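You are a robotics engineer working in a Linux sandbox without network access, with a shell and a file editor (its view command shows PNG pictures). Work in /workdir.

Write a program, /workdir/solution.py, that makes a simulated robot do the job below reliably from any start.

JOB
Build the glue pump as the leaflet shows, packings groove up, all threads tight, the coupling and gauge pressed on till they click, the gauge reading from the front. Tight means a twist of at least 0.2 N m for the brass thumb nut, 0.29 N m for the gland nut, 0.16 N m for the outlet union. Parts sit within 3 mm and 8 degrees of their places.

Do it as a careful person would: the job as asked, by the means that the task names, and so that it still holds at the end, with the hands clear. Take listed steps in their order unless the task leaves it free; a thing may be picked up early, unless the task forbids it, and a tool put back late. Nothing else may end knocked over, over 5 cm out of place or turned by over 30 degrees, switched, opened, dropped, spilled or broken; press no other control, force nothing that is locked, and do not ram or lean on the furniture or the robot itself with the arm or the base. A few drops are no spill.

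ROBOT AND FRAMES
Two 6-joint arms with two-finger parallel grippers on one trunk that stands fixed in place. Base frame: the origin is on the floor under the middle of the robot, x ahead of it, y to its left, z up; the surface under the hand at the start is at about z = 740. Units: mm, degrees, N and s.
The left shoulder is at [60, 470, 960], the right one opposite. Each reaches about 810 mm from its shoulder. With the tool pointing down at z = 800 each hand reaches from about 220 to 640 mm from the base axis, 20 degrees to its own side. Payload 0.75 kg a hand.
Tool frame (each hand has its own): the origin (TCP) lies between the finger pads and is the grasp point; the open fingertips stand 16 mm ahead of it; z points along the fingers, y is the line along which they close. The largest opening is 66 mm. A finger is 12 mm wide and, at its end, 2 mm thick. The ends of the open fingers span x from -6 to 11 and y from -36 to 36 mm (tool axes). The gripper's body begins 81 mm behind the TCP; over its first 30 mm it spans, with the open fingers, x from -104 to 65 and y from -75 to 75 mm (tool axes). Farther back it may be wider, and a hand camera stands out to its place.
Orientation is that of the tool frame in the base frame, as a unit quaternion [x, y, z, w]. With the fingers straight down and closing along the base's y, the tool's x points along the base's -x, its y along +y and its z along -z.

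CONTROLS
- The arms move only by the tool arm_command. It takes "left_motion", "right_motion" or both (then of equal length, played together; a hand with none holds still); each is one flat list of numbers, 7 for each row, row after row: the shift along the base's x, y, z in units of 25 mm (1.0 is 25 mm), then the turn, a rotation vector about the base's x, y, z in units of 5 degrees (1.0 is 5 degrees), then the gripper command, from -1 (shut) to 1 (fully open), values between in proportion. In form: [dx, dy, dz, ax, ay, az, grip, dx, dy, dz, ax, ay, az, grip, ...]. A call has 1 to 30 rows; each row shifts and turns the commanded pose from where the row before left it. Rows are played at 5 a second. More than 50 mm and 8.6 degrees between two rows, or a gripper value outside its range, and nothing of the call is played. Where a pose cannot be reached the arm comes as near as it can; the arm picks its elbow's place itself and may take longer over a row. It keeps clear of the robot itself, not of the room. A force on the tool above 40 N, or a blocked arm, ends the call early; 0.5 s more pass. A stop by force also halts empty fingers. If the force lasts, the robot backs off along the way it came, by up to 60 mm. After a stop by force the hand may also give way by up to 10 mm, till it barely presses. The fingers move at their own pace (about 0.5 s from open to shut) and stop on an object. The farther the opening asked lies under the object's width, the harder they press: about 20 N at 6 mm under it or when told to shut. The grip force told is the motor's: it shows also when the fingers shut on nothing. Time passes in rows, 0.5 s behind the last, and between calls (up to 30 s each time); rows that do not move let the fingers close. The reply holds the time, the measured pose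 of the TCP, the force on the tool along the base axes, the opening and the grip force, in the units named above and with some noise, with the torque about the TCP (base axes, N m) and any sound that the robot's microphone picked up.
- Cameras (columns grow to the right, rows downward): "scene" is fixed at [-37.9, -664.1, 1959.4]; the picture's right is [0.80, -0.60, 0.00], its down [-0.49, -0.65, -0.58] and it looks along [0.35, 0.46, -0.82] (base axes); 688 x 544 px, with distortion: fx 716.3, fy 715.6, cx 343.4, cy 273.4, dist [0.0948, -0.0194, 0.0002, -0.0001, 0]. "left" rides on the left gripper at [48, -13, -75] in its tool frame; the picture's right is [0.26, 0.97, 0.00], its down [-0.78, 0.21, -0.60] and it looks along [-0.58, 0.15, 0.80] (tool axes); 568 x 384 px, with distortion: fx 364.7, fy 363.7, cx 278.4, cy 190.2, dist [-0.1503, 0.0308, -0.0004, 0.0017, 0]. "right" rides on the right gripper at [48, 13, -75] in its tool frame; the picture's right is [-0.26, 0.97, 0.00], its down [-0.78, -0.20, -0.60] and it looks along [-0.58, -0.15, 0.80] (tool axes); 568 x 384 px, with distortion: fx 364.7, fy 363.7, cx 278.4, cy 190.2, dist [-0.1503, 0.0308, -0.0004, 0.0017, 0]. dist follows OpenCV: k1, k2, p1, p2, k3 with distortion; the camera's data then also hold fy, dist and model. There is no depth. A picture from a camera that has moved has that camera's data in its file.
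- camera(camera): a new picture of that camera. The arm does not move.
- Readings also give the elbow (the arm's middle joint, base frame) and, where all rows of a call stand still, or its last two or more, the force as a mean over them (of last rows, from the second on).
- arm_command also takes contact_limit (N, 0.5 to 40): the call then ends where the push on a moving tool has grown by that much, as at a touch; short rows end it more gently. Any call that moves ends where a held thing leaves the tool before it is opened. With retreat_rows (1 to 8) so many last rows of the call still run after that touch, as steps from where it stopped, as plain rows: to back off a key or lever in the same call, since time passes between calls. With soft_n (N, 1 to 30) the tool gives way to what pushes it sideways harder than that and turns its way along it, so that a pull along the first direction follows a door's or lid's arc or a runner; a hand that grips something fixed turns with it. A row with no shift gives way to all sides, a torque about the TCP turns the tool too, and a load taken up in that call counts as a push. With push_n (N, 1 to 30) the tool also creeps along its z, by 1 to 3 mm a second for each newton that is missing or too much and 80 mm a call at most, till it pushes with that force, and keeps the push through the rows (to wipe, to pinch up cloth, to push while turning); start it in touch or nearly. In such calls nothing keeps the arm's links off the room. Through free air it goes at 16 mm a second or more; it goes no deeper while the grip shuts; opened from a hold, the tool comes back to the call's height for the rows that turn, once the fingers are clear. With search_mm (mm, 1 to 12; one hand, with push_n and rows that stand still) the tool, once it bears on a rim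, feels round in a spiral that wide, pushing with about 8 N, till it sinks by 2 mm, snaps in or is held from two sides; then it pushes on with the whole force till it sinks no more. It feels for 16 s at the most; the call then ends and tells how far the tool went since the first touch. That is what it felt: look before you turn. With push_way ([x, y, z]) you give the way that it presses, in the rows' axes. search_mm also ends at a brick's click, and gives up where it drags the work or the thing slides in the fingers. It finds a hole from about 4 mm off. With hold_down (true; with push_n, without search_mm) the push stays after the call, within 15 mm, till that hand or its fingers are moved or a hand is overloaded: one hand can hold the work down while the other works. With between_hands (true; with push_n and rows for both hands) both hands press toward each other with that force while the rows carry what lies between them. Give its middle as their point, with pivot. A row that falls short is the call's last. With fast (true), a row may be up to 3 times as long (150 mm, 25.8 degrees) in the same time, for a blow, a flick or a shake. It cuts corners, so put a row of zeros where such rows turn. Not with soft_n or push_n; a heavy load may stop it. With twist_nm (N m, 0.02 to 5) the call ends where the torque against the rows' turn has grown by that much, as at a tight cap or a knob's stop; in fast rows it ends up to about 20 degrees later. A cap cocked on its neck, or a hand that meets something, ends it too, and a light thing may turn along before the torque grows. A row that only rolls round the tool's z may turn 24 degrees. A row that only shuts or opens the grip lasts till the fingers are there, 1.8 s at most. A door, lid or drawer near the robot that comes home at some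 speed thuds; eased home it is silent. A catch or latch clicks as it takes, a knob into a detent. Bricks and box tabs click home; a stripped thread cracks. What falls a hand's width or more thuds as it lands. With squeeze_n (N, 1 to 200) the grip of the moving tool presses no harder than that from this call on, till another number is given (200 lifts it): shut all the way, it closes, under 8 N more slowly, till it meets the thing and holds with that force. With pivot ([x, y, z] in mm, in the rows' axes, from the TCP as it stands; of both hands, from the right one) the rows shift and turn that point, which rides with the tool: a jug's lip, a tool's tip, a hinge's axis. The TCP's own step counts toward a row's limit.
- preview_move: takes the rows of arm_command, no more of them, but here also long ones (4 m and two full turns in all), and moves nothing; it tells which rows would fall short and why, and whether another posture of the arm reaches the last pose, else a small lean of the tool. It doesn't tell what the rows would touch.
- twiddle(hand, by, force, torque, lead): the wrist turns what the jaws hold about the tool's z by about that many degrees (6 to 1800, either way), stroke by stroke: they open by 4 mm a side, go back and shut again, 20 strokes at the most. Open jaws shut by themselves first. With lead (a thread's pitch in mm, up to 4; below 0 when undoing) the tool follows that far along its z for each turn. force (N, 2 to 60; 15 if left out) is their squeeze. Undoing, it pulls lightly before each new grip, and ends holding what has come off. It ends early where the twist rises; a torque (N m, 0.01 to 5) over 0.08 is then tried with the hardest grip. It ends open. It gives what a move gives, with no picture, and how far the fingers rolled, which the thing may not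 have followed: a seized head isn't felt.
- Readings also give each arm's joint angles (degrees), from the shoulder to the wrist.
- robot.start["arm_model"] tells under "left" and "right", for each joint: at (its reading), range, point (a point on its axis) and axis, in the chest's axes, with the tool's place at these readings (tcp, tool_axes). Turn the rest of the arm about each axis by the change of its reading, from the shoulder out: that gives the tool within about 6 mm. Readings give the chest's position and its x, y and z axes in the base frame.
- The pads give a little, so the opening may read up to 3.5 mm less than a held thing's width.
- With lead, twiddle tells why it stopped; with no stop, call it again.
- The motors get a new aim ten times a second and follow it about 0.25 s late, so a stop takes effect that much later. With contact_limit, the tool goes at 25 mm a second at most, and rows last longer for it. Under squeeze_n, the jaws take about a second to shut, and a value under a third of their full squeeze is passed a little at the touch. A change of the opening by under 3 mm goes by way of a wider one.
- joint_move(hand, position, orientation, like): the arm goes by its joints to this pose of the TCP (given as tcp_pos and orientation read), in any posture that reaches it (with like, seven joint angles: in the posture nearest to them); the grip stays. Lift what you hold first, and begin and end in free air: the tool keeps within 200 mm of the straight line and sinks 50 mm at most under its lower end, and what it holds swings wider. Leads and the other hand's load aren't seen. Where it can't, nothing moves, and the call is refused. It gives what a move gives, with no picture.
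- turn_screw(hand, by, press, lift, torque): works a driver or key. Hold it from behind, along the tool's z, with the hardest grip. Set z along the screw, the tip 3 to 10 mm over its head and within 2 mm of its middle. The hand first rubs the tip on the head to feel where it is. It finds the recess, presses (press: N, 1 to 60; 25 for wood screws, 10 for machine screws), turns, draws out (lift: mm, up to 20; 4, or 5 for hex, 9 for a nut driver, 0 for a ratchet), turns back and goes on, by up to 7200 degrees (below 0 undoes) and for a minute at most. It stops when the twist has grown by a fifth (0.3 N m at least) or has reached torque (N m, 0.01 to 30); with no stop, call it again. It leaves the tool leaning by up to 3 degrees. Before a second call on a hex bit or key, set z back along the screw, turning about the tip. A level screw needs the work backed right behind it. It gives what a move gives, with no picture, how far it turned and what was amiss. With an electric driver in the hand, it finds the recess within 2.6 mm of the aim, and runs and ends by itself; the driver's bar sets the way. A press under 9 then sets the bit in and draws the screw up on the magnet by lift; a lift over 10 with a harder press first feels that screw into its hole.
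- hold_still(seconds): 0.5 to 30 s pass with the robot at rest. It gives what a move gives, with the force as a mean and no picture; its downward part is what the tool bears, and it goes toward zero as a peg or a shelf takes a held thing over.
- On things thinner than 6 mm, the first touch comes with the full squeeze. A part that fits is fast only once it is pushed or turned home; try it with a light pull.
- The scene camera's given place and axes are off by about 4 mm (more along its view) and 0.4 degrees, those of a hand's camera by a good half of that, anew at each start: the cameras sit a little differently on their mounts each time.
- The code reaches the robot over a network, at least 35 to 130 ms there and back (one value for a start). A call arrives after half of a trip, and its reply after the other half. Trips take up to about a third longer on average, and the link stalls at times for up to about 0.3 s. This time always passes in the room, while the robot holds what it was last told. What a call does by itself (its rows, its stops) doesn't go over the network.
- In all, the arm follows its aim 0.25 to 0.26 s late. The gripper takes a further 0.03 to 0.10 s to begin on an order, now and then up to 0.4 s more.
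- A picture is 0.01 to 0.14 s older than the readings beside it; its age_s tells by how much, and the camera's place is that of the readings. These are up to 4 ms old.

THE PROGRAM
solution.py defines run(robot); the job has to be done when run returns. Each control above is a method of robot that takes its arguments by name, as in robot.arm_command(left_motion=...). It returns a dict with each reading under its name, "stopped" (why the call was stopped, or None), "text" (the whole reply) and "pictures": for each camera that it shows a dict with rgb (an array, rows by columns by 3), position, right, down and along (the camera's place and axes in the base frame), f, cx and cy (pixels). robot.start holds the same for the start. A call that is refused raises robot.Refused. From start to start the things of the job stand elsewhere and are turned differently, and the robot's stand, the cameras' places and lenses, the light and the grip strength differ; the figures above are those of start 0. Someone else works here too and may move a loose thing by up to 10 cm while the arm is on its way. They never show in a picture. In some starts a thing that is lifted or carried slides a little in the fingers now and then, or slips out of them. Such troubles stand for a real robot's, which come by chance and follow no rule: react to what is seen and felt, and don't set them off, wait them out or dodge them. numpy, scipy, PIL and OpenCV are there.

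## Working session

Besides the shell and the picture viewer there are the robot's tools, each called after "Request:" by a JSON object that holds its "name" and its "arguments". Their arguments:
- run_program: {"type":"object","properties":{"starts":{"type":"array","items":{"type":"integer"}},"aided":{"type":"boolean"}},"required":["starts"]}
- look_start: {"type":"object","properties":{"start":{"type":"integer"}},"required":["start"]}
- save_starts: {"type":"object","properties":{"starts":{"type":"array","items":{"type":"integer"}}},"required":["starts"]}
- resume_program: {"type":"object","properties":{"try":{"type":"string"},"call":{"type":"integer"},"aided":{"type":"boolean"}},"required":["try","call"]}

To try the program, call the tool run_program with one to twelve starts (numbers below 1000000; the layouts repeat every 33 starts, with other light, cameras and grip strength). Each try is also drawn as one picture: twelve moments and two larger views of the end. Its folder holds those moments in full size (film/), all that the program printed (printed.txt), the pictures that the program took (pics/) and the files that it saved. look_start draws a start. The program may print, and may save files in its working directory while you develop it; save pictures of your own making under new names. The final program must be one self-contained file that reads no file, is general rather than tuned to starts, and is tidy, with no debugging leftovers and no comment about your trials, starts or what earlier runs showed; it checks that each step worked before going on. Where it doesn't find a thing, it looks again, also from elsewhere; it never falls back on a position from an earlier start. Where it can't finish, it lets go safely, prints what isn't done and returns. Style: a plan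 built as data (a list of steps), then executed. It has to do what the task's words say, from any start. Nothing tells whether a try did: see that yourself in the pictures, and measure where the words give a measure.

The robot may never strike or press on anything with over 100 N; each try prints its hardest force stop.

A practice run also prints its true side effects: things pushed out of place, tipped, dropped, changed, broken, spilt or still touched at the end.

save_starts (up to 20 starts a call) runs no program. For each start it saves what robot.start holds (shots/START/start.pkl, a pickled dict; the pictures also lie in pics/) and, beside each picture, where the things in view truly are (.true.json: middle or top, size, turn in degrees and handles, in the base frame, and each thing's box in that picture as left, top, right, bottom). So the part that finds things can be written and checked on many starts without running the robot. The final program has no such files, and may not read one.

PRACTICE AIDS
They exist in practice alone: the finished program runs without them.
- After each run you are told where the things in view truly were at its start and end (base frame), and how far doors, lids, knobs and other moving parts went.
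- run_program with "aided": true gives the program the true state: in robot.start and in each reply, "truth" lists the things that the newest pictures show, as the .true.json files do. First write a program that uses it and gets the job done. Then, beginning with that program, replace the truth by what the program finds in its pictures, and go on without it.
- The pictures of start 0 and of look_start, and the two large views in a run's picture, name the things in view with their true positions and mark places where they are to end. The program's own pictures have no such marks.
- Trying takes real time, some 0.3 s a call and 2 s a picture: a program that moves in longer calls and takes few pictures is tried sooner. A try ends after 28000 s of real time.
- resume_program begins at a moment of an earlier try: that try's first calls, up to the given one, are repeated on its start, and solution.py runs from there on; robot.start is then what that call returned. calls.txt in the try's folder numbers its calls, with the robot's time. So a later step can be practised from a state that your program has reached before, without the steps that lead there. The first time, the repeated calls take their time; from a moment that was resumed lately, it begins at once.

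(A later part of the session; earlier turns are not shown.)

```bash
cd /workdir && ls -la . src dev tmp runs | head -150 && wc -l src/* dev/*.py
```

```text
.:
total 40
drwxr-xr-x  9 agent agent 4096 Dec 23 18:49 .
drwxr-xr-x 22 root  root  4096 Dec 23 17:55 ..
drwxr-xr-x  3 agent agent 4096 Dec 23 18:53 dev
drwxr-xr-x  2 agent agent 4096 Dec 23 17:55 pics
drwxr-xr-x 25 agent agent 4096 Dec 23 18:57 runs
drwxr-xr-x 35 agent agent 4096 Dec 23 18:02 shots
-rw-r--r--  1 agent agent 1750 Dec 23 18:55 solution.py
drwxr-xr-x  3 agent agent 4096 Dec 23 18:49 src
drwxr-xr-x  3 agent agent 4096 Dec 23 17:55 start0
drwxr-xr-x  2 agent agent 4096 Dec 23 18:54 tmp

dev:
total 52
drwxr-xr-x 3 agent agent 4096 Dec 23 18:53 .
drwxr-xr-x 9 agent agent 4096 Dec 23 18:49 ..
drwxr-xr-x 2 agent agent 4096 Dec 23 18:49 __pycache__
-rw-r--r-- 1 agent agent 2176 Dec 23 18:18 ex.py
-rw-r--r-- 1 agent agent  757 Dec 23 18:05 geo.py
-rw-r--r-- 1 agent agent 1128 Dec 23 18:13 kin.py
-rw-r--r-- 1 agent agent 3476 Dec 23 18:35 m0.py
-rw-r--r-- 1 agent agent  565 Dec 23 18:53 pics.py
-rw-r--r-- 1 agent agent  539 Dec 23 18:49 rec.py
-rw-r--r-- 1 agent agent  991 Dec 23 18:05 sheet.py
-rw-r--r-- 1 agent agent 1323 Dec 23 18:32 v0.py
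-rw-r--r-- 1 agent agent 4955 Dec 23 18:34 v1.py

runs:
total 100
drwxr-xr-x 25 agent agent 4096 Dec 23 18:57 .
drwxr-xr-x  9 agent agent 4096 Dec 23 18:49 ..
drwxr-xr-x  3 agent agent 4096 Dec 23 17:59 002_start1
drwxr-xr-x  4 agent agent 4096 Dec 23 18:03 004_start0
drwxr-xr-x  4 agent agent 4096 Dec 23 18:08 005_start0
drwxr-xr-x  4 agent agent 4096 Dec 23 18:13 006_start0
drwxr-xr-x  4 agent agent 4096 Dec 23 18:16 007_start0
drwxr-xr-x  4 agent agent 4096 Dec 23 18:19 008_start0
drwxr-xr-x  4 agent agent 4096 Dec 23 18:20 009_start0
drwxr-xr-x  4 agent agent 4096 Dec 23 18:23 010_start0
drwxr-xr-x  4 agent agent 4096 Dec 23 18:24 011_start0
drwxr-xr-x  4 agent agent 4096 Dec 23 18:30 012_start0
drwxr-xr-x  4 agent agent 4096 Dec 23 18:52 013_start1
drwxr-xr-x  4 agent agent 4096 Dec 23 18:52 013_start5
drwxr-xr-x  4 agent agent 4096 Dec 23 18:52 013_start7
drwxr-xr-x  4 agent agent 4096 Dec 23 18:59 014_start14
drwxr-xr-x  4 agent agent 4096 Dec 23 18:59 014_start16
drwxr-xr-x  4 agent agent 4096 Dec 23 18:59 014_start19
drwxr-xr-x  4 agent agent 4096 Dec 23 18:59 014_start25
drwxr-xr-x  4 agent agent 4096 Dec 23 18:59 014_start26
drwxr-xr-x  4 agent agent 4096 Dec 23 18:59 014_start28
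drwxr-xr-x  4 agent agent 4096 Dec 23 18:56 014_start3
drwxr-xr-x  4 agent agent 4096 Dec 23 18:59 014_start32
drwxr-xr-x  4 agent agent 4096 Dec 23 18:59 014_start5
drwxr-xr-x  4 agent agent 4096 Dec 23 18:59 014_start9

src:
total 24
drwxr-xr-x 3 agent agent 4096 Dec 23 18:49 .
drwxr-xr-x 9 agent agent 4096 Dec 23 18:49 ..
drwxr-xr-x 2 agent agent 4096 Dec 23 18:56 __pycache__
-rw-r--r-- 1 agent agent 9021 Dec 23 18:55 a_arm.py

tmp:
total 626752
drwxr-xr-x 2 agent agent      4096 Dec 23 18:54 .
drwxr-xr-x 9 agent agent      4096 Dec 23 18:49 ..
-rw-r--r-- 1 agent agent 254998653 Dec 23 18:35 BA.pkl
-rw-r--r-- 1 agent agent 382362031 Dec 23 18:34 V.pkl
-rw-r--r-- 1 agent agent     86216 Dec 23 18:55 a.jpg
-rw-r--r-- 1 agent agent     33828 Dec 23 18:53 a.png
-rw-r--r-- 1 agent agent      2594 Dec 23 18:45 an.py
-rw-r--r-- 1 agent agent    883330 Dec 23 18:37 b.jpg
-rw-r--r-- 1 agent agent      4804 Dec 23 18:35 ba.py
-rw-r--r-- 1 agent agent      1744 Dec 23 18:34 cal1.py
-rw-r--r-- 1 agent agent      1971 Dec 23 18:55 cov.py
-rw-r--r-- 1 agent agent      1396 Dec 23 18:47 fing.py
-rw-r--r-- 1 agent agent      1375 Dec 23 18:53 fr.py
-rw-r--r-- 1 agent agent       757 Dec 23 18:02 geo.py
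-rw-r--r-- 1 agent agent      1531 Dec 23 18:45 grip.py
-rw-r--r-- 1 agent agent      1788 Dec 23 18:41 kfit.py
-rw-r--r-- 1 agent agent      1478 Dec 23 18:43 lay.py
-rw-r--r-- 1 agent agent    570898 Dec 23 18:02 sc0.jpg
-rw-r--r-- 1 agent agent    599539 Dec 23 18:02 sc12.jpg
-rw-r--r-- 1 agent agent    654345 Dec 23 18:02 sc18.jpg
-rw-r--r-- 1 agent agent    620174 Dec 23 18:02 sc24.jpg
-rw-r--r-- 1 agent agent    291053 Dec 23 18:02 sc30.jpg
-rw-r--r-- 1 agent agent    594640 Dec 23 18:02 sc6.jpg
-rw-r--r-- 1 agent agent       648 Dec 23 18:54 walls.py
-rw-r--r-- 1 agent agent       827 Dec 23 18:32 warp.py
      0 src/__pycache__
    206 src/a_arm.py
     41 dev/ex.py
     14 dev/geo.py
     25 dev/kin.py
     52 dev/m0.py
      8 dev/pics.py
     14 dev/rec.py
     16 dev/sheet.py
     20 dev/v0.py
     80 dev/v1.py
    476 totalwc: src/__pycache__: Is a directory
```

```bash
cd /workdir && cat src/a_arm.py && cat solution.py
```

```text
import cv2
import numpy as np
from scipy import ndimage
from scipy.spatial.transform import Rotation

TABLE = 740.0
UP = np.array([0.0, 0.0, 1.0])
DOWN = np.diag([-1.0, 1.0, -1.0])
JOINTS = [0, 1, 3, 4, 5, 6]
WRIST = 200.0
WIDEST = 66.0
norm = np.linalg.norm


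class Trouble(Exception):
    """A step, or one attempt at it, did not work."""


def turn(vector):
    """Rotation matrix of a rotation vector in degrees."""
    return cv2.Rodrigues(np.radians(np.asarray(vector, float)))[0]


def spin(degrees):
    return turn([0, 0, degrees])


def turn_between(before, after):
    return Rotation.from_matrix(after @ before.T).as_rotvec(degrees=True)


def heading(vector):
    return np.degrees(np.arctan2(vector[1], vector[0]))


def wrap(degrees, period=360):
    return (degrees + period / 2) % period - period / 2


def cross(a, b):
    return a[..., [1, 2, 0]] * b[..., [2, 0, 1]] - a[..., [2, 0, 1]] * b[..., [1, 2, 0]]


def hand_axes(bearing, lean=0.0):
    """Fingers down, camera looking toward bearing, fingertips leaning that way."""
    return spin(bearing) @ turn([0, -lean, 0]) @ DOWN


def squared(matrix):
    left, _, right = np.linalg.svd(np.array(matrix, float))
    return left @ right


# ------------------------------------------------------------------ the arms

class Arm:
    """Moves one hand to true poses, allowing for joint offsets and joint friction."""

    PLAY = np.array([0.17, 1.2, 0.45, 0.15, 0.27, 0.3])
    SAG = np.array([0.0, -0.4, -0.4, 0.0, 0.0, 0.0])
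    STIFFNESS = np.array([1350.0, 2300.0, 2700.0, 500.0, 750.0, 180.0])

    def __init__(self, robot, name, errors):
        self.robot, self.name, self.errors = robot, name, errors
        model, chest = robot.start["arm_model"][name], np.array(robot.start["chest position"])
        self.home = np.array(model["at"])[JOINTS]
        self.limits = np.array(model["range"])[JOINTS]
        self.points = np.array(model["point"])[JOINTS] + chest
        self.axes = np.array(model["axis"])[JOINTS]
        self.axes /= norm(self.axes, axis=1)[:, None]
        self.tool = np.array(model["tcp"]) + chest, squared(model["tool_axes"]).T
        self.shoulder = self.points[1]
        self.read(robot.start)
        self.aim = self.joints + self.SAG
        self.grip = self.opening
        self.way = np.zeros(6)
        self.play_now = self.PLAY.copy()
        self.band_doubt = np.array([np.diag([0.3, 0.3 * p]) ** 2 for p in self.PLAY])

    def forward(self, joints):
        """Tool position, tool axes and Jacobian (per radian) at these joint angles."""
        rotation, shift, axes, points = np.eye(3), np.zeros(3), [], []
        for axis, point, angle in zip(self.axes, self.points, joints - self.home):
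            axes.append(rotation @ axis)
            points.append(rotation @ point + shift)
            step = turn(axis * angle)
            shift = rotation @ (point - step @ point) + shift
            rotation = rotation @ step
        position, axes = rotation @ self.tool[0] + shift, np.array(axes)
        return position, rotation @ self.tool[1], np.c_[cross(axes, position - points), axes].T

    def inverse(self, position, axes, joints):
        joints = np.array(joints, float)
        for _ in range(40):
            at, turned, jacobian = self.forward(joints)
            miss = np.r_[position - at, np.radians(turn_between(turned, axes))]
            step = np.degrees(np.linalg.lstsq(jacobian, miss, rcond=None)[0])
            joints += step * min(1, 15 / (abs(step).max() + 1e-9))
            if abs(step).max() < 2e-3:
                return joints
        raise Trouble(f"the {self.name} hand does not reach {np.round(position)}")

    def read(self, reply):
        self.reply = reply
        self.read_pose = (np.array(reply[self.name + "_tcp_pos"]),
                          Rotation.from_quat(reply[self.name + "_orientation"]).as_matrix())
        self.joints = np.array(reply[self.name + "_joint angles"])[JOINTS]
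        at, _, jacobian = self.forward(self.joints)
        self.joints += np.degrees(np.linalg.pinv(jacobian[:3]) @ (self.read_pose[0] - at))
        self.opening = reply[self.name + "_opening"]

    def pose(self):
        """Where the tool truly is."""
        return self.forward(self.joints + self.errors[:6])[:2]

    def solve(self, position, axes, near=None):
        """Motor angles that truly put the tool at this pose."""
        if near is None:
            out = position - WRIST * axes[:, 2] - self.shoulder
            roll = wrap(heading(axes[:, 1]) - 90 - heading(out))
            near = np.array([heading(out) * self.axes[0, 2], 20, 90, 0, 65, roll * np.sign(self.axes[5, 2])])
        return self.inverse(position, axes, near + self.errors[:6]) - self.errors[:6]

    def play(self, aims, rest=0, **options):
        """Sends motor angles as rows; returns why the robot stopped, if it did."""
        aims = list(aims) + [aims[-1]] * rest
        for first in range(0, len(aims), 30):
            rows, (at, turned, _) = [], self.forward(self.aim)
            for self.aim in aims[first:first + 30]:
                position, axes, _ = self.forward(self.aim)
                rows += [*(position - at) / 25, *turn_between(turned, axes) / 5, self.grip / 33 - 1]
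                at, turned = position, axes
            self.read(self.robot.arm_command(**{self.name + "_motion": [float(v) for v in rows]}, **options))
            if self.reply["stopped"] or "out of reach" in self.reply["text"]:
                self.lose_aim()
                return self.reply["stopped"] or "fell short"
        return None

    def lose_aim(self):
        self.aim, self.way = self.joints.copy(), np.zeros(6)
        self.band_doubt[:, 0, 0] += 1.0

    def follow(self, path, rest=1, push=None, learn=True, **options):
        """Runs along motor angles, leading each joint by its friction."""
        before, last, lead, aims = self.joints, self.joints, self.aim - self.joints, []
        way = np.zeros(6)
        for joints in path:
            moving = abs(joints - last) > 0.04
            way = np.where(moving, np.sign(joints - last), way)
            last = np.where(moving, joints, last)
            lead = np.where(moving, self.SAG + way * self.play_now, lead)
            aims.append(joints + lead)
        stopped = self.play(self.split(aims), rest, **options)
        self.band_doubt += np.diag([0.006, 0.003]) ** 2 * norm(self.joints[1:3] - before[1:3]) ** 2 + np.diag([4e-4, 1e-4])
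        if learn and not stopped:
            self.learn_friction(way, self.joints - before)
        self.way = way
        return stopped

    def learn_friction(self, way, moved):
        for joint in np.flatnonzero(way):
            sense = np.array([1, way[joint]])
            surprise = self.aim[joint] - self.joints[joint] - self.SAG[joint] - way[joint] * self.play_now[joint]
            if abs(moved[joint]) > 0.06 or surprise * way[joint] > 0:
                doubt = self.band_doubt[joint]
                gain = doubt @ sense / (sense @ doubt @ sense + 0.1 ** 2)
                self.aim[joint] -= gain[0] * surprise
                self.play_now[joint] += gain[1] * np.clip(surprise, -1, 1)
                doubt -= np.outer(gain, sense @ doubt)
        self.play_now = np.clip(self.play_now, 0.3 * self.PLAY, 2.5 * self.PLAY)

    def split(self, aims):
        """Adds rows between aims that lie too far apart for one row."""
        rows, last = [], self.aim
        for aim in aims:
            (at, turned, _), (position, axes, _) = self.forward(last), self.forward(aim)
            count = int(max(norm(position - at) / 44, norm(turn_between(turned, axes)) / 7.8)) + 1
            rows += list(np.linspace(last, aim, count + 1)[1:])
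            last = aim
        return rows

    def line(self, position, axes, step=30.0):
        """Motor angles along a straight line that slows toward its end."""
        at, turned = self.pose()
        rotation = turn_between(turned, axes)
        count = int(max(norm(position - at) / step, norm(rotation) / 6)) + 1
        shares = np.linspace(0, 1, count + 1)[1:]
        if norm(position - at) > 12:
            shares = np.r_[shares[:-1], 1 - 0.3 / count, 1]
        path = [self.joints]
        for share in shares:
            path.append(self.solve(at + share * (position - at), turn(share * rotation) @ turned, path[-1]))
        return path[1:]

    def swing(self, position, axes):
        """Motor angles for a long move at height, around the shoulder."""
        at, turned = self.pose()
        goal = self.solve(position, axes)
        count = int(max(norm(position - at) / 38, abs(goal - self.joints).max() / 7)) + 1
        path = []
        for share in np.r_[np.linspace(0, 1, count + 1)[1:-1], 1 - 0.3 / count]:
            joints = self.joints + share * (goal - self.joints)
            point, turned, _ = self.forward(joints + self.errors[:6])
            point[2] = at[2] + share * (position[2] - at[2])
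            path.append(self.solve(point, turned, joints))
        return path + [goal]
import sys,time; sys.path[:0]=['/workdir/dev','/workdir/src']
from a_arm import *; from rec import Rec
SURVEY=[(460,140,990,-75,15),(425,205,1010,-110,-20),(275,210,1005,-75,-15),(270,110,1000,-15,-15),(290,390,1025,-20,-20),(325,405,955,75,-10),(500,400,990,70,-15),(385,460,1000,25,-10),(510,480,1000,-45,-15),(520,310,1005,-15,15)]
PARK=(310,420,1040,-15,0)
def run(robot):
    t0=time.time(); robot=Rec(robot); A={h:Arm(robot,h,np.zeros(12)) for h in('left','right')}; D=[]
    def go(a,path,tag,**kw):
        q0=a.joints.copy(); s=a.follow(path,**kw); D.append(dict(h=a.name,tag=tag,q0=q0,goal=path[-1],aim=a.aim.copy(),q=a.joints.copy(),way=a.way.copy(),play=a.play_now.copy(),n=len(robot.log)))
        if s: print(tag,s)
    def pose(a,x,y,z,b,lean):
        s=1 if a.name=='left' else -1
        return np.array([x,s*y,z],float),hand_axes(s*b,lean)
    go(A['right'],A['right'].swing(*pose(A['right'],*PARK)),'park')
    for h,a in A.items():
        for i,s in enumerate(SURVEY):
            go(a,a.swing(*pose(a,*s)),'swing',rest=2); robot.tag='survey'; robot.camera(camera=h); robot.tag=''
        if h=='right':
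            rng=np.random.default_rng(1)
            for r,z,lean in((330,900,0),(450,905,0),(540,900,0),(600,905,18)):
                p,R=pose(a,60+r*.866,470-r*.5,z+80,-30+rng.uniform(-30,30)*(lean==0),lean); go(a,a.swing(p,R),'swing')
                for dz in(-55,-20,-5,-3,25,-20,-3):
                    p=p+[0,0,dz]; go(a,a.line(p,R),f'dz{dz}')
                robot.tag='low'; robot.camera(camera=h); robot.tag=''
                p=p+[0,0,78]; go(a,a.line(p,R),'up')
        go(a,a.swing(*pose(a,*PARK)),'park')
    robot.camera(camera='scene')
    robot.save(D); print('real',round(time.time()-t0),len(robot.log))
```

```bash
cd /workdir && cat dev/v0.py dev/v1.py dev/m0.py dev/rec.py dev/pics.py dev/sheet.py tmp/fr.py tmp/kfit.py tmp/fing.py tmp/lay.py; rm tmp/V.pkl
```

```text
import numpy as np, cv2, pickle
from scipy.spatial.transform import Rotation as Ro
np.set_printoptions(suppress=True,precision=2,linewidth=170)
class View:
    def __init__(s,pic):
        s.rgb=pic['rgb']; s.f=np.array([pic['f'],pic.get('fy',pic['f'])]); s.c=np.array([pic['cx'],pic['cy']]); s.k=np.array(pic['dist'],float)
        u,_,v=np.linalg.svd(np.array([pic['right'],pic['down'],pic['along']],float).T); s.R=u@v; s.o=np.array(pic['position'],float)
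        s.img=cv2.GaussianBlur(s.rgb.astype(np.float32),(0,0),0.6)
    def px(s,C):
        x,y=C[...,0]/C[...,2],C[...,1]/C[...,2]; r=x*x+y*y; k=s.k; g=1+r*(k[0]+r*(k[1]+r*k[4]))
        return np.stack([x*g+2*k[2]*x*y+k[3]*(r+2*x*x),y*g+k[2]*(r+2*y*y)+2*k[3]*x*y],-1)*s.f+s.c
    def project(s,X): return s.px((np.asarray(X,float)-s.o)@s.R)
    def rays(s,uv):
        uv=np.asarray(uv,float); n=(uv-s.c)/s.f
        for i in range(12): n=n+(uv-s.px(np.concatenate([n,np.ones_like(n[...,:1])],-1)))/s.f
        d=np.concatenate([n,np.ones_like(n[...,:1])],-1)@s.R.T
        return d/np.linalg.norm(d,axis=-1,keepdims=True)
def sample(img,uv):
    m=uv.reshape(-1,uv.shape[-2],2).astype(np.float32) if uv.ndim>2 else uv[None].astype(np.float32)
    return cv2.remap(img,m,None,cv2.INTER_LINEAR,borderMode=cv2.BORDER_REPLICATE).reshape(uv.shape[:-1]+img.shape[2:])
from v0 import *
class Shape:
    """segs: cx,cy,r0,z0,r1,z1 ; rings: cx,cy,r,z,nr,nz ; walls: cx,cy,r,z0,z1 ; lines: p,q ; balls: c,r"""
    def __init__(s):
        s.segs=np.zeros((0,6)); s.rings=np.zeros((0,6)); s.walls=np.zeros((0,5)); s.lines=np.zeros((0,6)); s.balls=np.zeros((0,4))
    def lathe(s,prof,at=(0,0,0),skip=()):
        p=np.array(prof,float)+[0,at[2]]; c=np.tile(at[:2],(len(p),1))
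        d=np.diff(p,axis=0); n=np.c_[-d[:,1],d[:,0]]/np.linalg.norm(d,axis=1)[:,None]
        m=np.vstack([n[:1],n[:-1]+n[1:],n[-1:]]); m/=np.linalg.norm(m,axis=1)[:,None]
        s.segs=np.vstack([s.segs,np.c_[c[1:],p[:-1],p[1:]]])
        keep=[i for i in range(len(p)) if p[i,0]>0 and i not in skip and i-len(p) not in skip]
        s.rings=np.vstack([s.rings,np.c_[c,p,m][keep]])
        w=(d[:,1]<-2.5)&(np.abs(d[:,0])<0.01)
        s.walls=np.vstack([s.walls,np.c_[c[1:],p[1:,0],p[1:,1],p[:-1,1]][w]])
        return s
    def ball(s,r,at=(0,0,0)):
        a=np.linspace(0,np.pi,9); s.lathe(np.c_[r*np.sin(a),r+r*np.cos(a)]*[.98,1],at,range(9))
        s.balls=np.vstack([s.balls,[at[0],at[1],at[2]+r,r]]); return s
    def poly(s,pts):
        p=np.array(pts,float); s.lines=np.vstack([s.lines,np.c_[p[:-1],p[1:]]]); return s
    def cast(s,P,D):
        g=s.segs; x=P[:,:1]-g[:,0]; y=P[:,1:2]-g[:,1]; z=P[:,2:]; dx,dy,dz=D[:,:1],D[:,1:2],D[:,2:]
        h=g[:,5]-g[:,3]; flat=np.abs(h)<1e-6; k=(g[:,4]-g[:,2])/np.where(flat,1,h)
        a=g[:,2]+k*(z-g[:,3]); b=k*dz
        A=dx*dx+dy*dy-b*b; B=x*dx+y*dy-a*b; C=x*x+y*y-a*a; disc=B*B-A*C
        root=np.sqrt(np.maximum(disc,0)); A=np.where(np.abs(A)<1e-9,1e-9,A)
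        best=np.full(x.shape,np.inf)
        for t in ((-B-root)/A,(-B+root)/A):
            zz=z+t*dz; ok=(disc>0)&~flat&(t>0)&((zz-g[:,3])*(zz-g[:,5])<=0)
            best=np.minimum(best,np.where(ok,t,np.inf))
        t=(g[:,3]-z)/np.where(np.abs(dz)<1e-9,1e-9,dz); r=np.hypot(x+t*dx,y+t*dy)
        best=np.minimum(best,np.where(flat&(t>0)&((r-g[:,2])*(r-g[:,4])<=0),t,np.inf))
        return best.min(1),best.argmin(1)
    def outline(s,eye,step):
        P=[];T=[];N=[];I=[]
        for i,(cx,cy,r,z,nr,nz) in enumerate(s.rings):
            n=max(8,int(2*np.pi*r/step)); a=(np.arange(n)+.5)*2*np.pi/n; c,sn,o=np.cos(a),np.sin(a),np.ones(n)
            P.append(np.c_[cx+r*c,cy+r*sn,z*o]);T.append(np.c_[-sn,c,0*o]);N.append(np.c_[nr*c,nr*sn,nz*o]);I.append(o*i)
        L=[(l[:3],l[3:],np.array([0,0,1.]),1000+i) for i,l in enumerate(s.lines)]
        for i,(cx,cy,r,z0,z1) in enumerate(s.walls):
            d=np.hypot(eye[0]-cx,eye[1]-cy)
            if d<r*1.3: continue
            for sg in (-1,1):
                a=np.arctan2(eye[1]-cy,eye[0]-cx)+sg*np.arccos(r/d); n=np.array([np.cos(a),np.sin(a),0])
                L.append((np.array([cx,cy,z0])+r*n,np.array([cx,cy,z1])+r*n,n,2000+i))
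        for p,q,nn,i in L:
            l=np.linalg.norm(q-p); n=max(1,int(l/step/1.5)); t=(np.arange(n)+.5)[:,None]/n
            P.append(p+t*(q-p));T.append(np.tile((q-p)/l,(n,1)));N.append(np.tile(nn,(n,1)));I.append(np.full(n,i))
        for i,b in enumerate(s.balls):
            w=eye-b[:3]; d=np.linalg.norm(w); w/=d; u=np.cross(w,[.6,.8,0]); u/=np.linalg.norm(u); v=np.cross(w,u); r=b[3]
            n=max(12,int(2*np.pi*r/step)); a=np.arange(n)[:,None]*2*np.pi/n; e=np.cos(a)*u+np.sin(a)*v; nn=e*np.sqrt(1-r*r/d/d)+w*r/d
            P.append(b[:3]+r*nn);T.append(np.cross(w,e));N.append(nn);I.append(np.full(n,3000+i))
        P,T,N,I=map(np.concatenate,(P,T,N,I))
        D=eye-P; D/=np.linalg.norm(D,axis=1)[:,None]
        ok=np.isinf(s.cast(P+0.12*N,D)[0])
        return P[ok],T[ok],I[ok].astype(int),N[ok]
def field(v,blur):
    key=('f',blur)
    if key not in v.__dict__:
        gx=cv2.Sobel(v.img,-1,1,0,scale=1/8); gy=cv2.Sobel(v.img,-1,0,1,scale=1/8)
        xx,yy,xy=(gx*gx).sum(2),(gy*gy).sum(2),(gx*gy).sum(2); t=xx+yy+60
        F=np.dstack([(xx-yy)/t,2*xy/t])
        v.__dict__[key]=cv2.GaussianBlur(F,(0,0),blur) if blur else F
    return v.__dict__[key]
def image_edges(v,P,T):
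    C=(P-v.o)@v.R; uv=v.px(C); t=v.px(C+0.1*T@v.R)-uv; t/=np.linalg.norm(t,axis=1)[:,None]+1e-9
    H,W=v.rgb.shape[:2]
    ok=(C[:,2]>20)&(np.abs(C[:,0])<1.1*C[:,2])&(np.abs(C[:,1])<.8*C[:,2])&(uv[:,0]>3)&(uv[:,0]<W-4)&(uv[:,1]>3)&(uv[:,1]<H-4)
    return C,uv,np.c_[-t[:,1],t[:,0]],ok
def match(v,uv,n,w):
    o=np.arange(-w-1.5,w+1.51,.5); t=np.c_[n[:,1],-n[:,0]]
    pts=uv[:,None]+o[None,:,None]*n[:,None]
    pr=sum(sample(v.img,pts+k*t[:,None]) for k in(-1,0,1))/3
    g=np.linalg.norm(pr[:,2:]-pr[:,:-2],axis=2); o=o[1:-1]
    a,b,c=g[:,:-2],g[:,1:-1],g[:,2:]; o=o[1:-1]
    sc=np.where((b>=a)&(b>c),np.sqrt(b)*np.exp(-.5*(o/(.7*w))**2),0); j=sc.argmax(1); i=np.arange(len(j))
    a,b,c=a[i,j],b[i,j],c[i,j]
    return o[j]+.25*(a-c)/np.minimum(a-2*b+c,-1e-6)*(sc[i,j]>0),np.where(sc[i,j]>0,b*b/(b*b+100),0)
def dpx(v,C,uv,n):
    return np.stack([((v.px(C+d*.01)-uv)*n).sum(1)*100 for d in np.eye(3)],1)@v.R.T
from v1 import *
PROF={
'nut':[(4.3,0),(4.3,15),(12.7,15),(13.5,14.2),(13.5,5.5),(8.5,5),(8.5,0)],
'packing':[(6.4,0),(6.4,8),(8.6,8),(8.7,5),(10.9,5),(11,8),(13,8),(13,0)],
'gland':[(6.6,16),(6.6,22),(22.2,22),(23,21.2),(23,0)],
'coupling':[(0,25),(9.3,25),(10.2,24.2),(10.2,21),(8.3,20.9),(8.3,17.5),(10,17.4),(11,16.5),(11,0)],
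'gauge':[(0,31),(19,31),(21,30.5),(21,14),(11,13.9),(11,0)],
'ring':[(6.4,0),(6.4,7),(7.6,8),(12.4,8),(13,7.4),(13,0)],
'union':[(2.4,30),(2.4,46),(3.7,46),(4,44),(4,32),(14,29),(14,0)],
'seat':[(5.7,0),(5.7,13),(8.75,16),(15,16),(15,0)],
'cage':[(0,34),(17,34),(18.5,32.5),(18.5,0)],
'cylinder':[(20,0),(20,74.5),(21.5,76),(22.7,76),(22.7,63),(27,63),(27,59),(24,58.9),(24,0)],
'gasket':[(22.7,0),(22.7,8),(27.5,8),(27.5,0)],
'piston':[(0,101),(4,101),(6,98),(6,15),(18.5,15),(19,14),(19,11),(19,3),(19,0)],
}
def casting():
    s=Shape().lathe([(13.5,14),(13.5,41),(15.5,43),(17.5,43),(18,42),(18,19),(29,19),(29,0)])
    for a in np.radians([90,210,330]): s.lathe([(4.8,6),(4.8,17),(13,17),(13,6)],(56*np.cos(a),56*np.sin(a),0))
    return s
def foot():
    s=Shape().lathe([(0,18),(5,18),(15.5,18),(15.5,22.5),(17,24),(19,24),(19,18)],(0,-10,0))
    for a in np.radians([90,210,330]): s.lathe([(0,121),(2.8,121),(4,119.5),(4,97),(6.5,97),(6.5,18)],(56*np.cos(a),56*np.sin(a)-10,0))
    s.lathe([(4.3,18),(4.3,29),(6.5,31),(10.5,31),(11,30.5),(11,18)],(96,-2,0))
    s.lathe([(0,38),(3,38),(4.5,36),(4.5,24)],(-93,-2,0))
    return s.poly([(-122,-61,18),(122,-61,18),(122,61,18),(-122,61,18),(-122,-61,18)])
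def make():
    M={k:Shape().lathe(p) for k,p in PROF.items()}
    M['bigball']=Shape().ball(9.5); M['ball']=Shape().ball(7); M['casting']=casting(); M['foot']=foot()
    return M
START0=[('foot',428,12,23),('seat',567,199,0),('bigball',553,151,0),('cage',337,386,0),('cylinder',493,243,0),('gasket',502,483,0),('piston',466,368,0),('casting',653,418,-122),('ring',632,-246,0),('packing',416,-179,0),('packing',364,-339,0),('packing',533,-244,0),('ball',429,270,0),('nut',533,-144,0),('nut',343,-168,0),('nut',601,-442,0),('gland',308,-265,0),('coupling',485,-272,0)]
def Rz(a): return Ro.from_euler('z',a,degrees=True).as_matrix()
def fingermask(v):
    d=(cv2.GaussianBlur(v.rgb,(0,0),1.5).max(2)<48).astype(np.uint8)
    d=cv2.morphologyEx(d,cv2.MORPH_OPEN,np.ones((7,7),np.uint8))
    n,lab=cv2.connectedComponents(d); keep=np.unique(np.r_[lab[-1],lab[150:,0],lab[150:,-1]]); keep=keep[keep>0]
    return cv2.dilate(np.isin(lab,keep).astype(np.uint8),np.ones((11,11),np.uint8))
def gather(v,M,objs,stepk=3):
    out=[]
    for j,(name,x,y,yaw) in enumerate(objs):
        R=Rz(yaw); p=np.array([x,y,740.]); c=(p-v.o)@v.R
        if name!='foot' and (c[2]<30 or abs(c[0])>c[2]+40 or abs(c[1])>.65*c[2]+60): continue
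        P,T,I,N=M[name].outline((v.o-p)@R,stepk*np.linalg.norm(c)/365)
        P=P@R.T+p; T=T@R.T; C,uv,n,ok=image_edges(v,P,T)
        if not hasattr(v,'mask'): v.mask=fingermask(v)
        ok[ok]=v.mask[uv[ok,1].astype(int),uv[ok,0].astype(int)]==0
        if ok.sum()>5: out.append(dict(j=j,P=P[ok],T=T[ok],I=I[ok],C=C[ok],uv=uv[ok],n=n[ok],N=(N@R.T)[ok]))
    return out
def cat(G,k): return np.concatenate([g[k] for g in G])
def draw(v,uv,sc=2,flip=True):
    im=cv2.resize(np.ascontiguousarray(v.rgb[:,:,::-1]),None,fx=sc,fy=sc,interpolation=cv2.INTER_CUBIC)
    for p in uv: cv2.circle(im,tuple(((p+.5)*sc*16-8).astype(int).tolist()),10,(255,0,255),-1,cv2.LINE_AA,4)
    return im[::-1,::-1] if flip else im
import pickle,time,numpy as np,cv2
class Rec:
    """wraps the robot and logs all calls"""
    def __init__(s,robot):
        s._r=robot; s.start=robot.start; s.Refused=robot.Refused; s.log=[]; s.tag=''; s.t=0
    def __getattr__(s,n):
        f=getattr(s._r,n)
        def g(**kw):
            t=time.time(); r=f(**kw); s.t+=time.time()-t
            s.log.append((n,s.tag,kw,r)); return r
        return g
    def save(s,extra=None):
        st={k:v for k,v in s.start.items()}
        pickle.dump((st,s.log,extra),open('log.pkl','wb'))
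import sys,pickle,glob; sys.path[:0]=['/workdir/dev']
from sheet import sheet
def pics(run):
    st,log,D=pickle.load(open(glob.glob(f'/workdir/runs/{run}*/log.pkl')[0],'rb'))
    return [(kw['camera'],t,r) for n,t,kw,r in log if n=='camera']
if __name__=='__main__':
    P=pics(sys.argv[1]); idx=[i for i in eval(sys.argv[2]) if i<len(P)]
    sheet([P[i][2]['pictures'][P[i][0]]['rgb'][::(1 if P[i][0]=='scene' else -1),::(1 if P[i][0]=='scene' else -1),::-1] for i in idx],int(sys.argv[3]),'/workdir/tmp/a.jpg',float(sys.argv[4]),[f'{i} {P[i][1]}' for i in idx])
import sys,pickle,cv2,numpy as np
def sheet(ims,cols,out,scale=1,tags=None):
    L=[]
    for i,im in enumerate(ims):
        im=cv2.resize(np.ascontiguousarray(im),None,fx=scale,fy=scale,interpolation=cv2.INTER_CUBIC if scale>1 else cv2.INTER_AREA)
        if tags: cv2.putText(im,str(tags[i]),(4,16),0,0.55,(0,255,255),1)
        L.append(im)
    H=max(i.shape[0] for i in L);W=max(i.shape[1] for i in L)
    L=[cv2.copyMakeBorder(i,0,H-i.shape[0],0,W-i.shape[1],0) for i in L]
    while len(L)%cols: L.append(L[0]*0)
    cv2.imwrite(out,np.vstack([np.hstack(L[i:i+cols]) for i in range(0,len(L),cols)]))
if __name__=='__main__':
    log=pickle.load(open(sys.argv[1]+'/log.pkl','rb'))
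    idx=eval(sys.argv[2]); cols=int(sys.argv[3]); sc=float(sys.argv[4])
    idx=[i for i in idx if i<len(log)]
    sheet([log[i]['pic']['rgb'][::-1,::-1,::-1] if log[i]['hand']!='scene' else log[i]['pic']['rgb'][:,:,::-1] for i in idx],cols,'/workdir/tmp/a.jpg',sc,[f"{i} {log[i]['tag']}" for i in idx])
import sys,pickle,glob; sys.path[:0]=['dev','src']
from a_arm import *
np.set_printoptions(suppress=True,precision=2,linewidth=170)
class R: pass
im=np.full((900,1800,3),255,np.uint8)
for ci,f in enumerate(sorted(glob.glob('runs/013*/log.pkl'))):
    st,log,D=pickle.load(open(f,'rb')); r=R(); r.start=st; A={h:Arm(r,h,np.zeros(12)) for h in('left','right')}
    for n,t,kw,rep in log:
        if rep.get('stopped') or 'short' in rep['text']: print(n,rep['stopped'],rep['left_joint angles'],rep['right_joint angles'],[l for l in rep['text'].split('\n') if 'short' in l])
    for d in D:
        if abs(d['goal']-d['q']).max()>3: print(d['h'],d['tag'],d['q0'],d['goal'],d['q'])
        a=A[d['h']]; p,Rt,J=a.forward(d['q']); w=p-200*Rt[:,2]; g=np.hypot(*(w-a.shoulder)[:2])
        for j in range(6):
            mv=d['q'][j]-d['q0'][j]
            if d['way'][j]==0 or abs(mv)<.08: continue
            lag=d['aim'][j]-d['q'][j]; x=(j%3)*600+int(g-50); y=(j//3)*450+225-int(np.clip(lag*(90 if j in(1,2) else 250),-220,220))
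            cv2.circle(im,(x,y),4 if d['tag'] in('swing','park','up') else 2,(0,0,255) if d['way'][j]>0 else (255,0,0),-1 if d['h']=='left' else 1)
for j in range(6):
    for k in(-2,-1,0,1,2): y=(j//3)*450+225-int(k*(90 if j in(1,2) else 125)); cv2.line(im,((j%3)*600,y),((j%3)*600+560,y),(200,200,200) if k else (0,0,0))
cv2.imwrite('tmp/a.png',im)
import sys; sys.path.insert(0,'dev')
from m0 import *; from kin import *; from geo import start
from scipy.optimize import least_squares
V,M,O=pickle.load(open('tmp/BA.pkl','rb'))
st=start(0)
for h in('left','right'):
    K=Kin(st['arm_model'][h]); vs=[v for v in V if v.l['hand']==h]
    D=[]
    for v in vs:
        q=np.array(v.l['r'][h+'_joint angles'])[J6]; p,R,J=K.fk(q)
        G=gather(v,M,O); P,C,uv,n=[cat(G,k) for k in('P','C','uv','n')]
        d,wt=match(v,uv,n,1.5); Jp=dpx(v,C,uv,n); Jp=np.c_[-Jp,-np.cross(P-v.o,Jp)]; wt=wt/(1+(d/.5)**2)
        H=(Jp*wt[:,None]).T@Jp/4
        if (wt*(abs(d)<.6)).mean()<.38: print('skip',v.l['tag']); continue
        D.append((q,np.linalg.cholesky(np.linalg.inv(np.linalg.inv(H)+np.diag([.1**2]*3+[.0005**2]*3))).T,v))
    def res(x,w=True,sag=True):
        out=[]
        for q,L,v in D:
            p,R,J=K.fk(q); dq=x[:6].copy()
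            if sag: dq[1:3]+=x[16:18]*J[2,1:3]/500; dq[4]+=x[18]*J[2,4]/200
            p1,R1,_=K.fk(q+dq)
            o=p1+R1@(R.T@(v.o0-p)+x[6:9]); Rc=R1@Ro.from_rotvec(x[9:12],degrees=True).as_matrix()@R.T@v.R0
            Q=Rz(x[15]); o=Q@(o-[450,100,0])+[450,100,0]+x[12:15]; Rc=Q@Rc
            e=np.r_[v.o-o,Ro.from_matrix(v.R@Rc.T).as_rotvec()]
            out.append(L@e if w else np.r_[e[:3],np.degrees(e[3:])])
        return np.r_[np.concatenate(out),x[:6]/3,x[6:9]/2,x[9:12]/.4,x[12:15]/.2,x[15]/.03,x[16:]/1] if w else np.array(out)
    for sag in(False,True):
        r=least_squares(res,np.zeros(19),loss='cauchy',f_scale=2,kwargs=dict(sag=sag)); x=r.x
        print(h,r.cost,x); print(np.sqrt(np.diag(np.linalg.inv(r.jac.T@r.jac))))
        e=res(x,False,sag); print('median abs',np.median(abs(e),0))
    if h=='left':
      for d,ee in zip(D,e): print(d[2].l['tag'],d[0].round(),ee)
import sys; sys.path.insert(0,'dev'); sys.path.insert(0,'tmp')
from grip import *; from sheet import sheet
from scipy.optimize import minimize
L=[l for l in pickle.load(open('runs/012_start0/log.pkl','rb')) if l['tag']=='fing']
D=[]
for l in L:
    h=l['hand']; v=view(l); p,R=tool(h,l['r'])[2:]; v.o=(v.o-p)@R; v.R=R.T@v.R; w=l['r'][h+'_opening']
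    uv=np.stack(np.meshgrid(np.arange(568),np.arange(384)),-1); d=v.rays(uv)@v.R; v.n=d[...,:2]/d[...,2:]
    v.dark=v.rgb.max(2)<62; D.append((v,w)); print(h,w,end='; ')
# stations: z, x0, x1, y_in, y_out
S=np.array([[15.5,0,8,0,2],[-25,-17,19,3.5,18],[-36,-21,27,4.5,23],[-48,-26,30,6,26],[-58,-23,24,7,26.5]],float)
def mask(v,w,S,sub=1):
    n=v.n[::sub,::sub]; best=np.full(n.shape[:2],1e9)
    for s in(-1,1):
        for a,b in zip(S[:-1],S[1:]):
            P=np.array([[x,s*(w/2+y),t[0]] for t in(a,b) for x in t[1:3] for y in t[3:]]); C=(P-v.o)@v.R
            H=cv2.convexHull((C[:,:2]/C[:,2:]).astype(np.float32))[:,0].astype(float); E=np.roll(H,-1,0)-H; N=np.c_[E[:,1],-E[:,0]]/np.linalg.norm(E,axis=1)[:,None]
            best=np.minimum(best,(n@N.T-(H*N).sum(1)).max(-1))
    return best*365
if __name__=='__main__':
    ims=[]
    for i in(0,3,5,7,10,12):
        v,w=D[i]; m=mask(v,w,S); im=(255*(v.rgb[:,:,::-1]/255)**.55).astype(np.uint8); im[np.abs(m)<.6]=(255,0,255); ims.append(im[::-1,::-1])
    sheet(ims,3,'tmp/a.jpg',1.1)
import json,glob,numpy as np,cv2
def things(s):
    T={}
    for f in sorted(glob.glob(f'shots/{s}/pics/*.true.json')):
        d=json.load(open(f)); d=d if isinstance(d,list) else d.get('things',d)
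        for t in d:
            p=t['centre']; T[(t['name'],round(p[0]),round(p[1]))]=t
    return T
if __name__=='__main__':
  ims=[]
  for s in range(33):
    T=things(s); im=np.full((330,190,3),255,np.uint8); k=.25
    def px(x,y): return (int((850-x)*k)+0,int((760-y)*k))[::-1]
    im=np.full((180,330,3),255,np.uint8)
    for (n,x,y),t in T.items():
        if 'foot' in n:
            a=np.radians(t['yaw']); R=np.array([[np.cos(a),-np.sin(a)],[np.sin(a),np.cos(a)]])
            if s==0: print(t)
            sz=t['size']; P=np.array([[-1,-1],[1,-1],[1,1],[-1,1]])*np.array(sz[:2])/2@R.T+[x,y]
            cv2.fillPoly(im,[np.array([px(*p) for p in P])],(0,150,0))
            print(s,x,y,t['yaw'],'L',round(np.hypot(x-60,y-470)),'R',round(np.hypot(x-60,y+470)))
        elif 'leaf' in n: cv2.circle(im,px(x,y),4,(255,0,0),1)
        else: cv2.circle(im,px(x,y),int(max(t['size'][:2])/2*k)+1,(0,0,0) if 'rest' in n else (0,0,255),-1)
    for y in(470,-470): cv2.circle(im,px(60,y),int(560*k),(180,180,180),1)
    cv2.line(im,px(220,760),px(220,-560),(0,0,0),1); cv2.putText(im,str(s),(3,15),0,.5,(0,0,0)); cv2.rectangle(im,(0,0),(329,179),(0,0,0))
    ims.append(im)
  ims+=[ims[0]*0]*2
  cv2.imwrite('tmp/a.png',np.vstack([np.hstack(ims[i:i+5]) for i in range(0,35,5)]))
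```

View /workdir/start0/pics/000_scene.png

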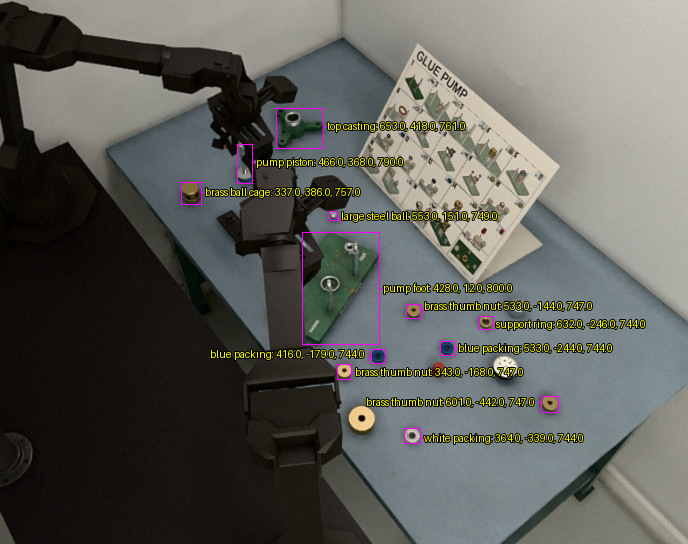

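```bash
cd /workdir && python3 dev/pics.py 014_start19 "range(20)" 4 0.85
```

```text
(no output)
```

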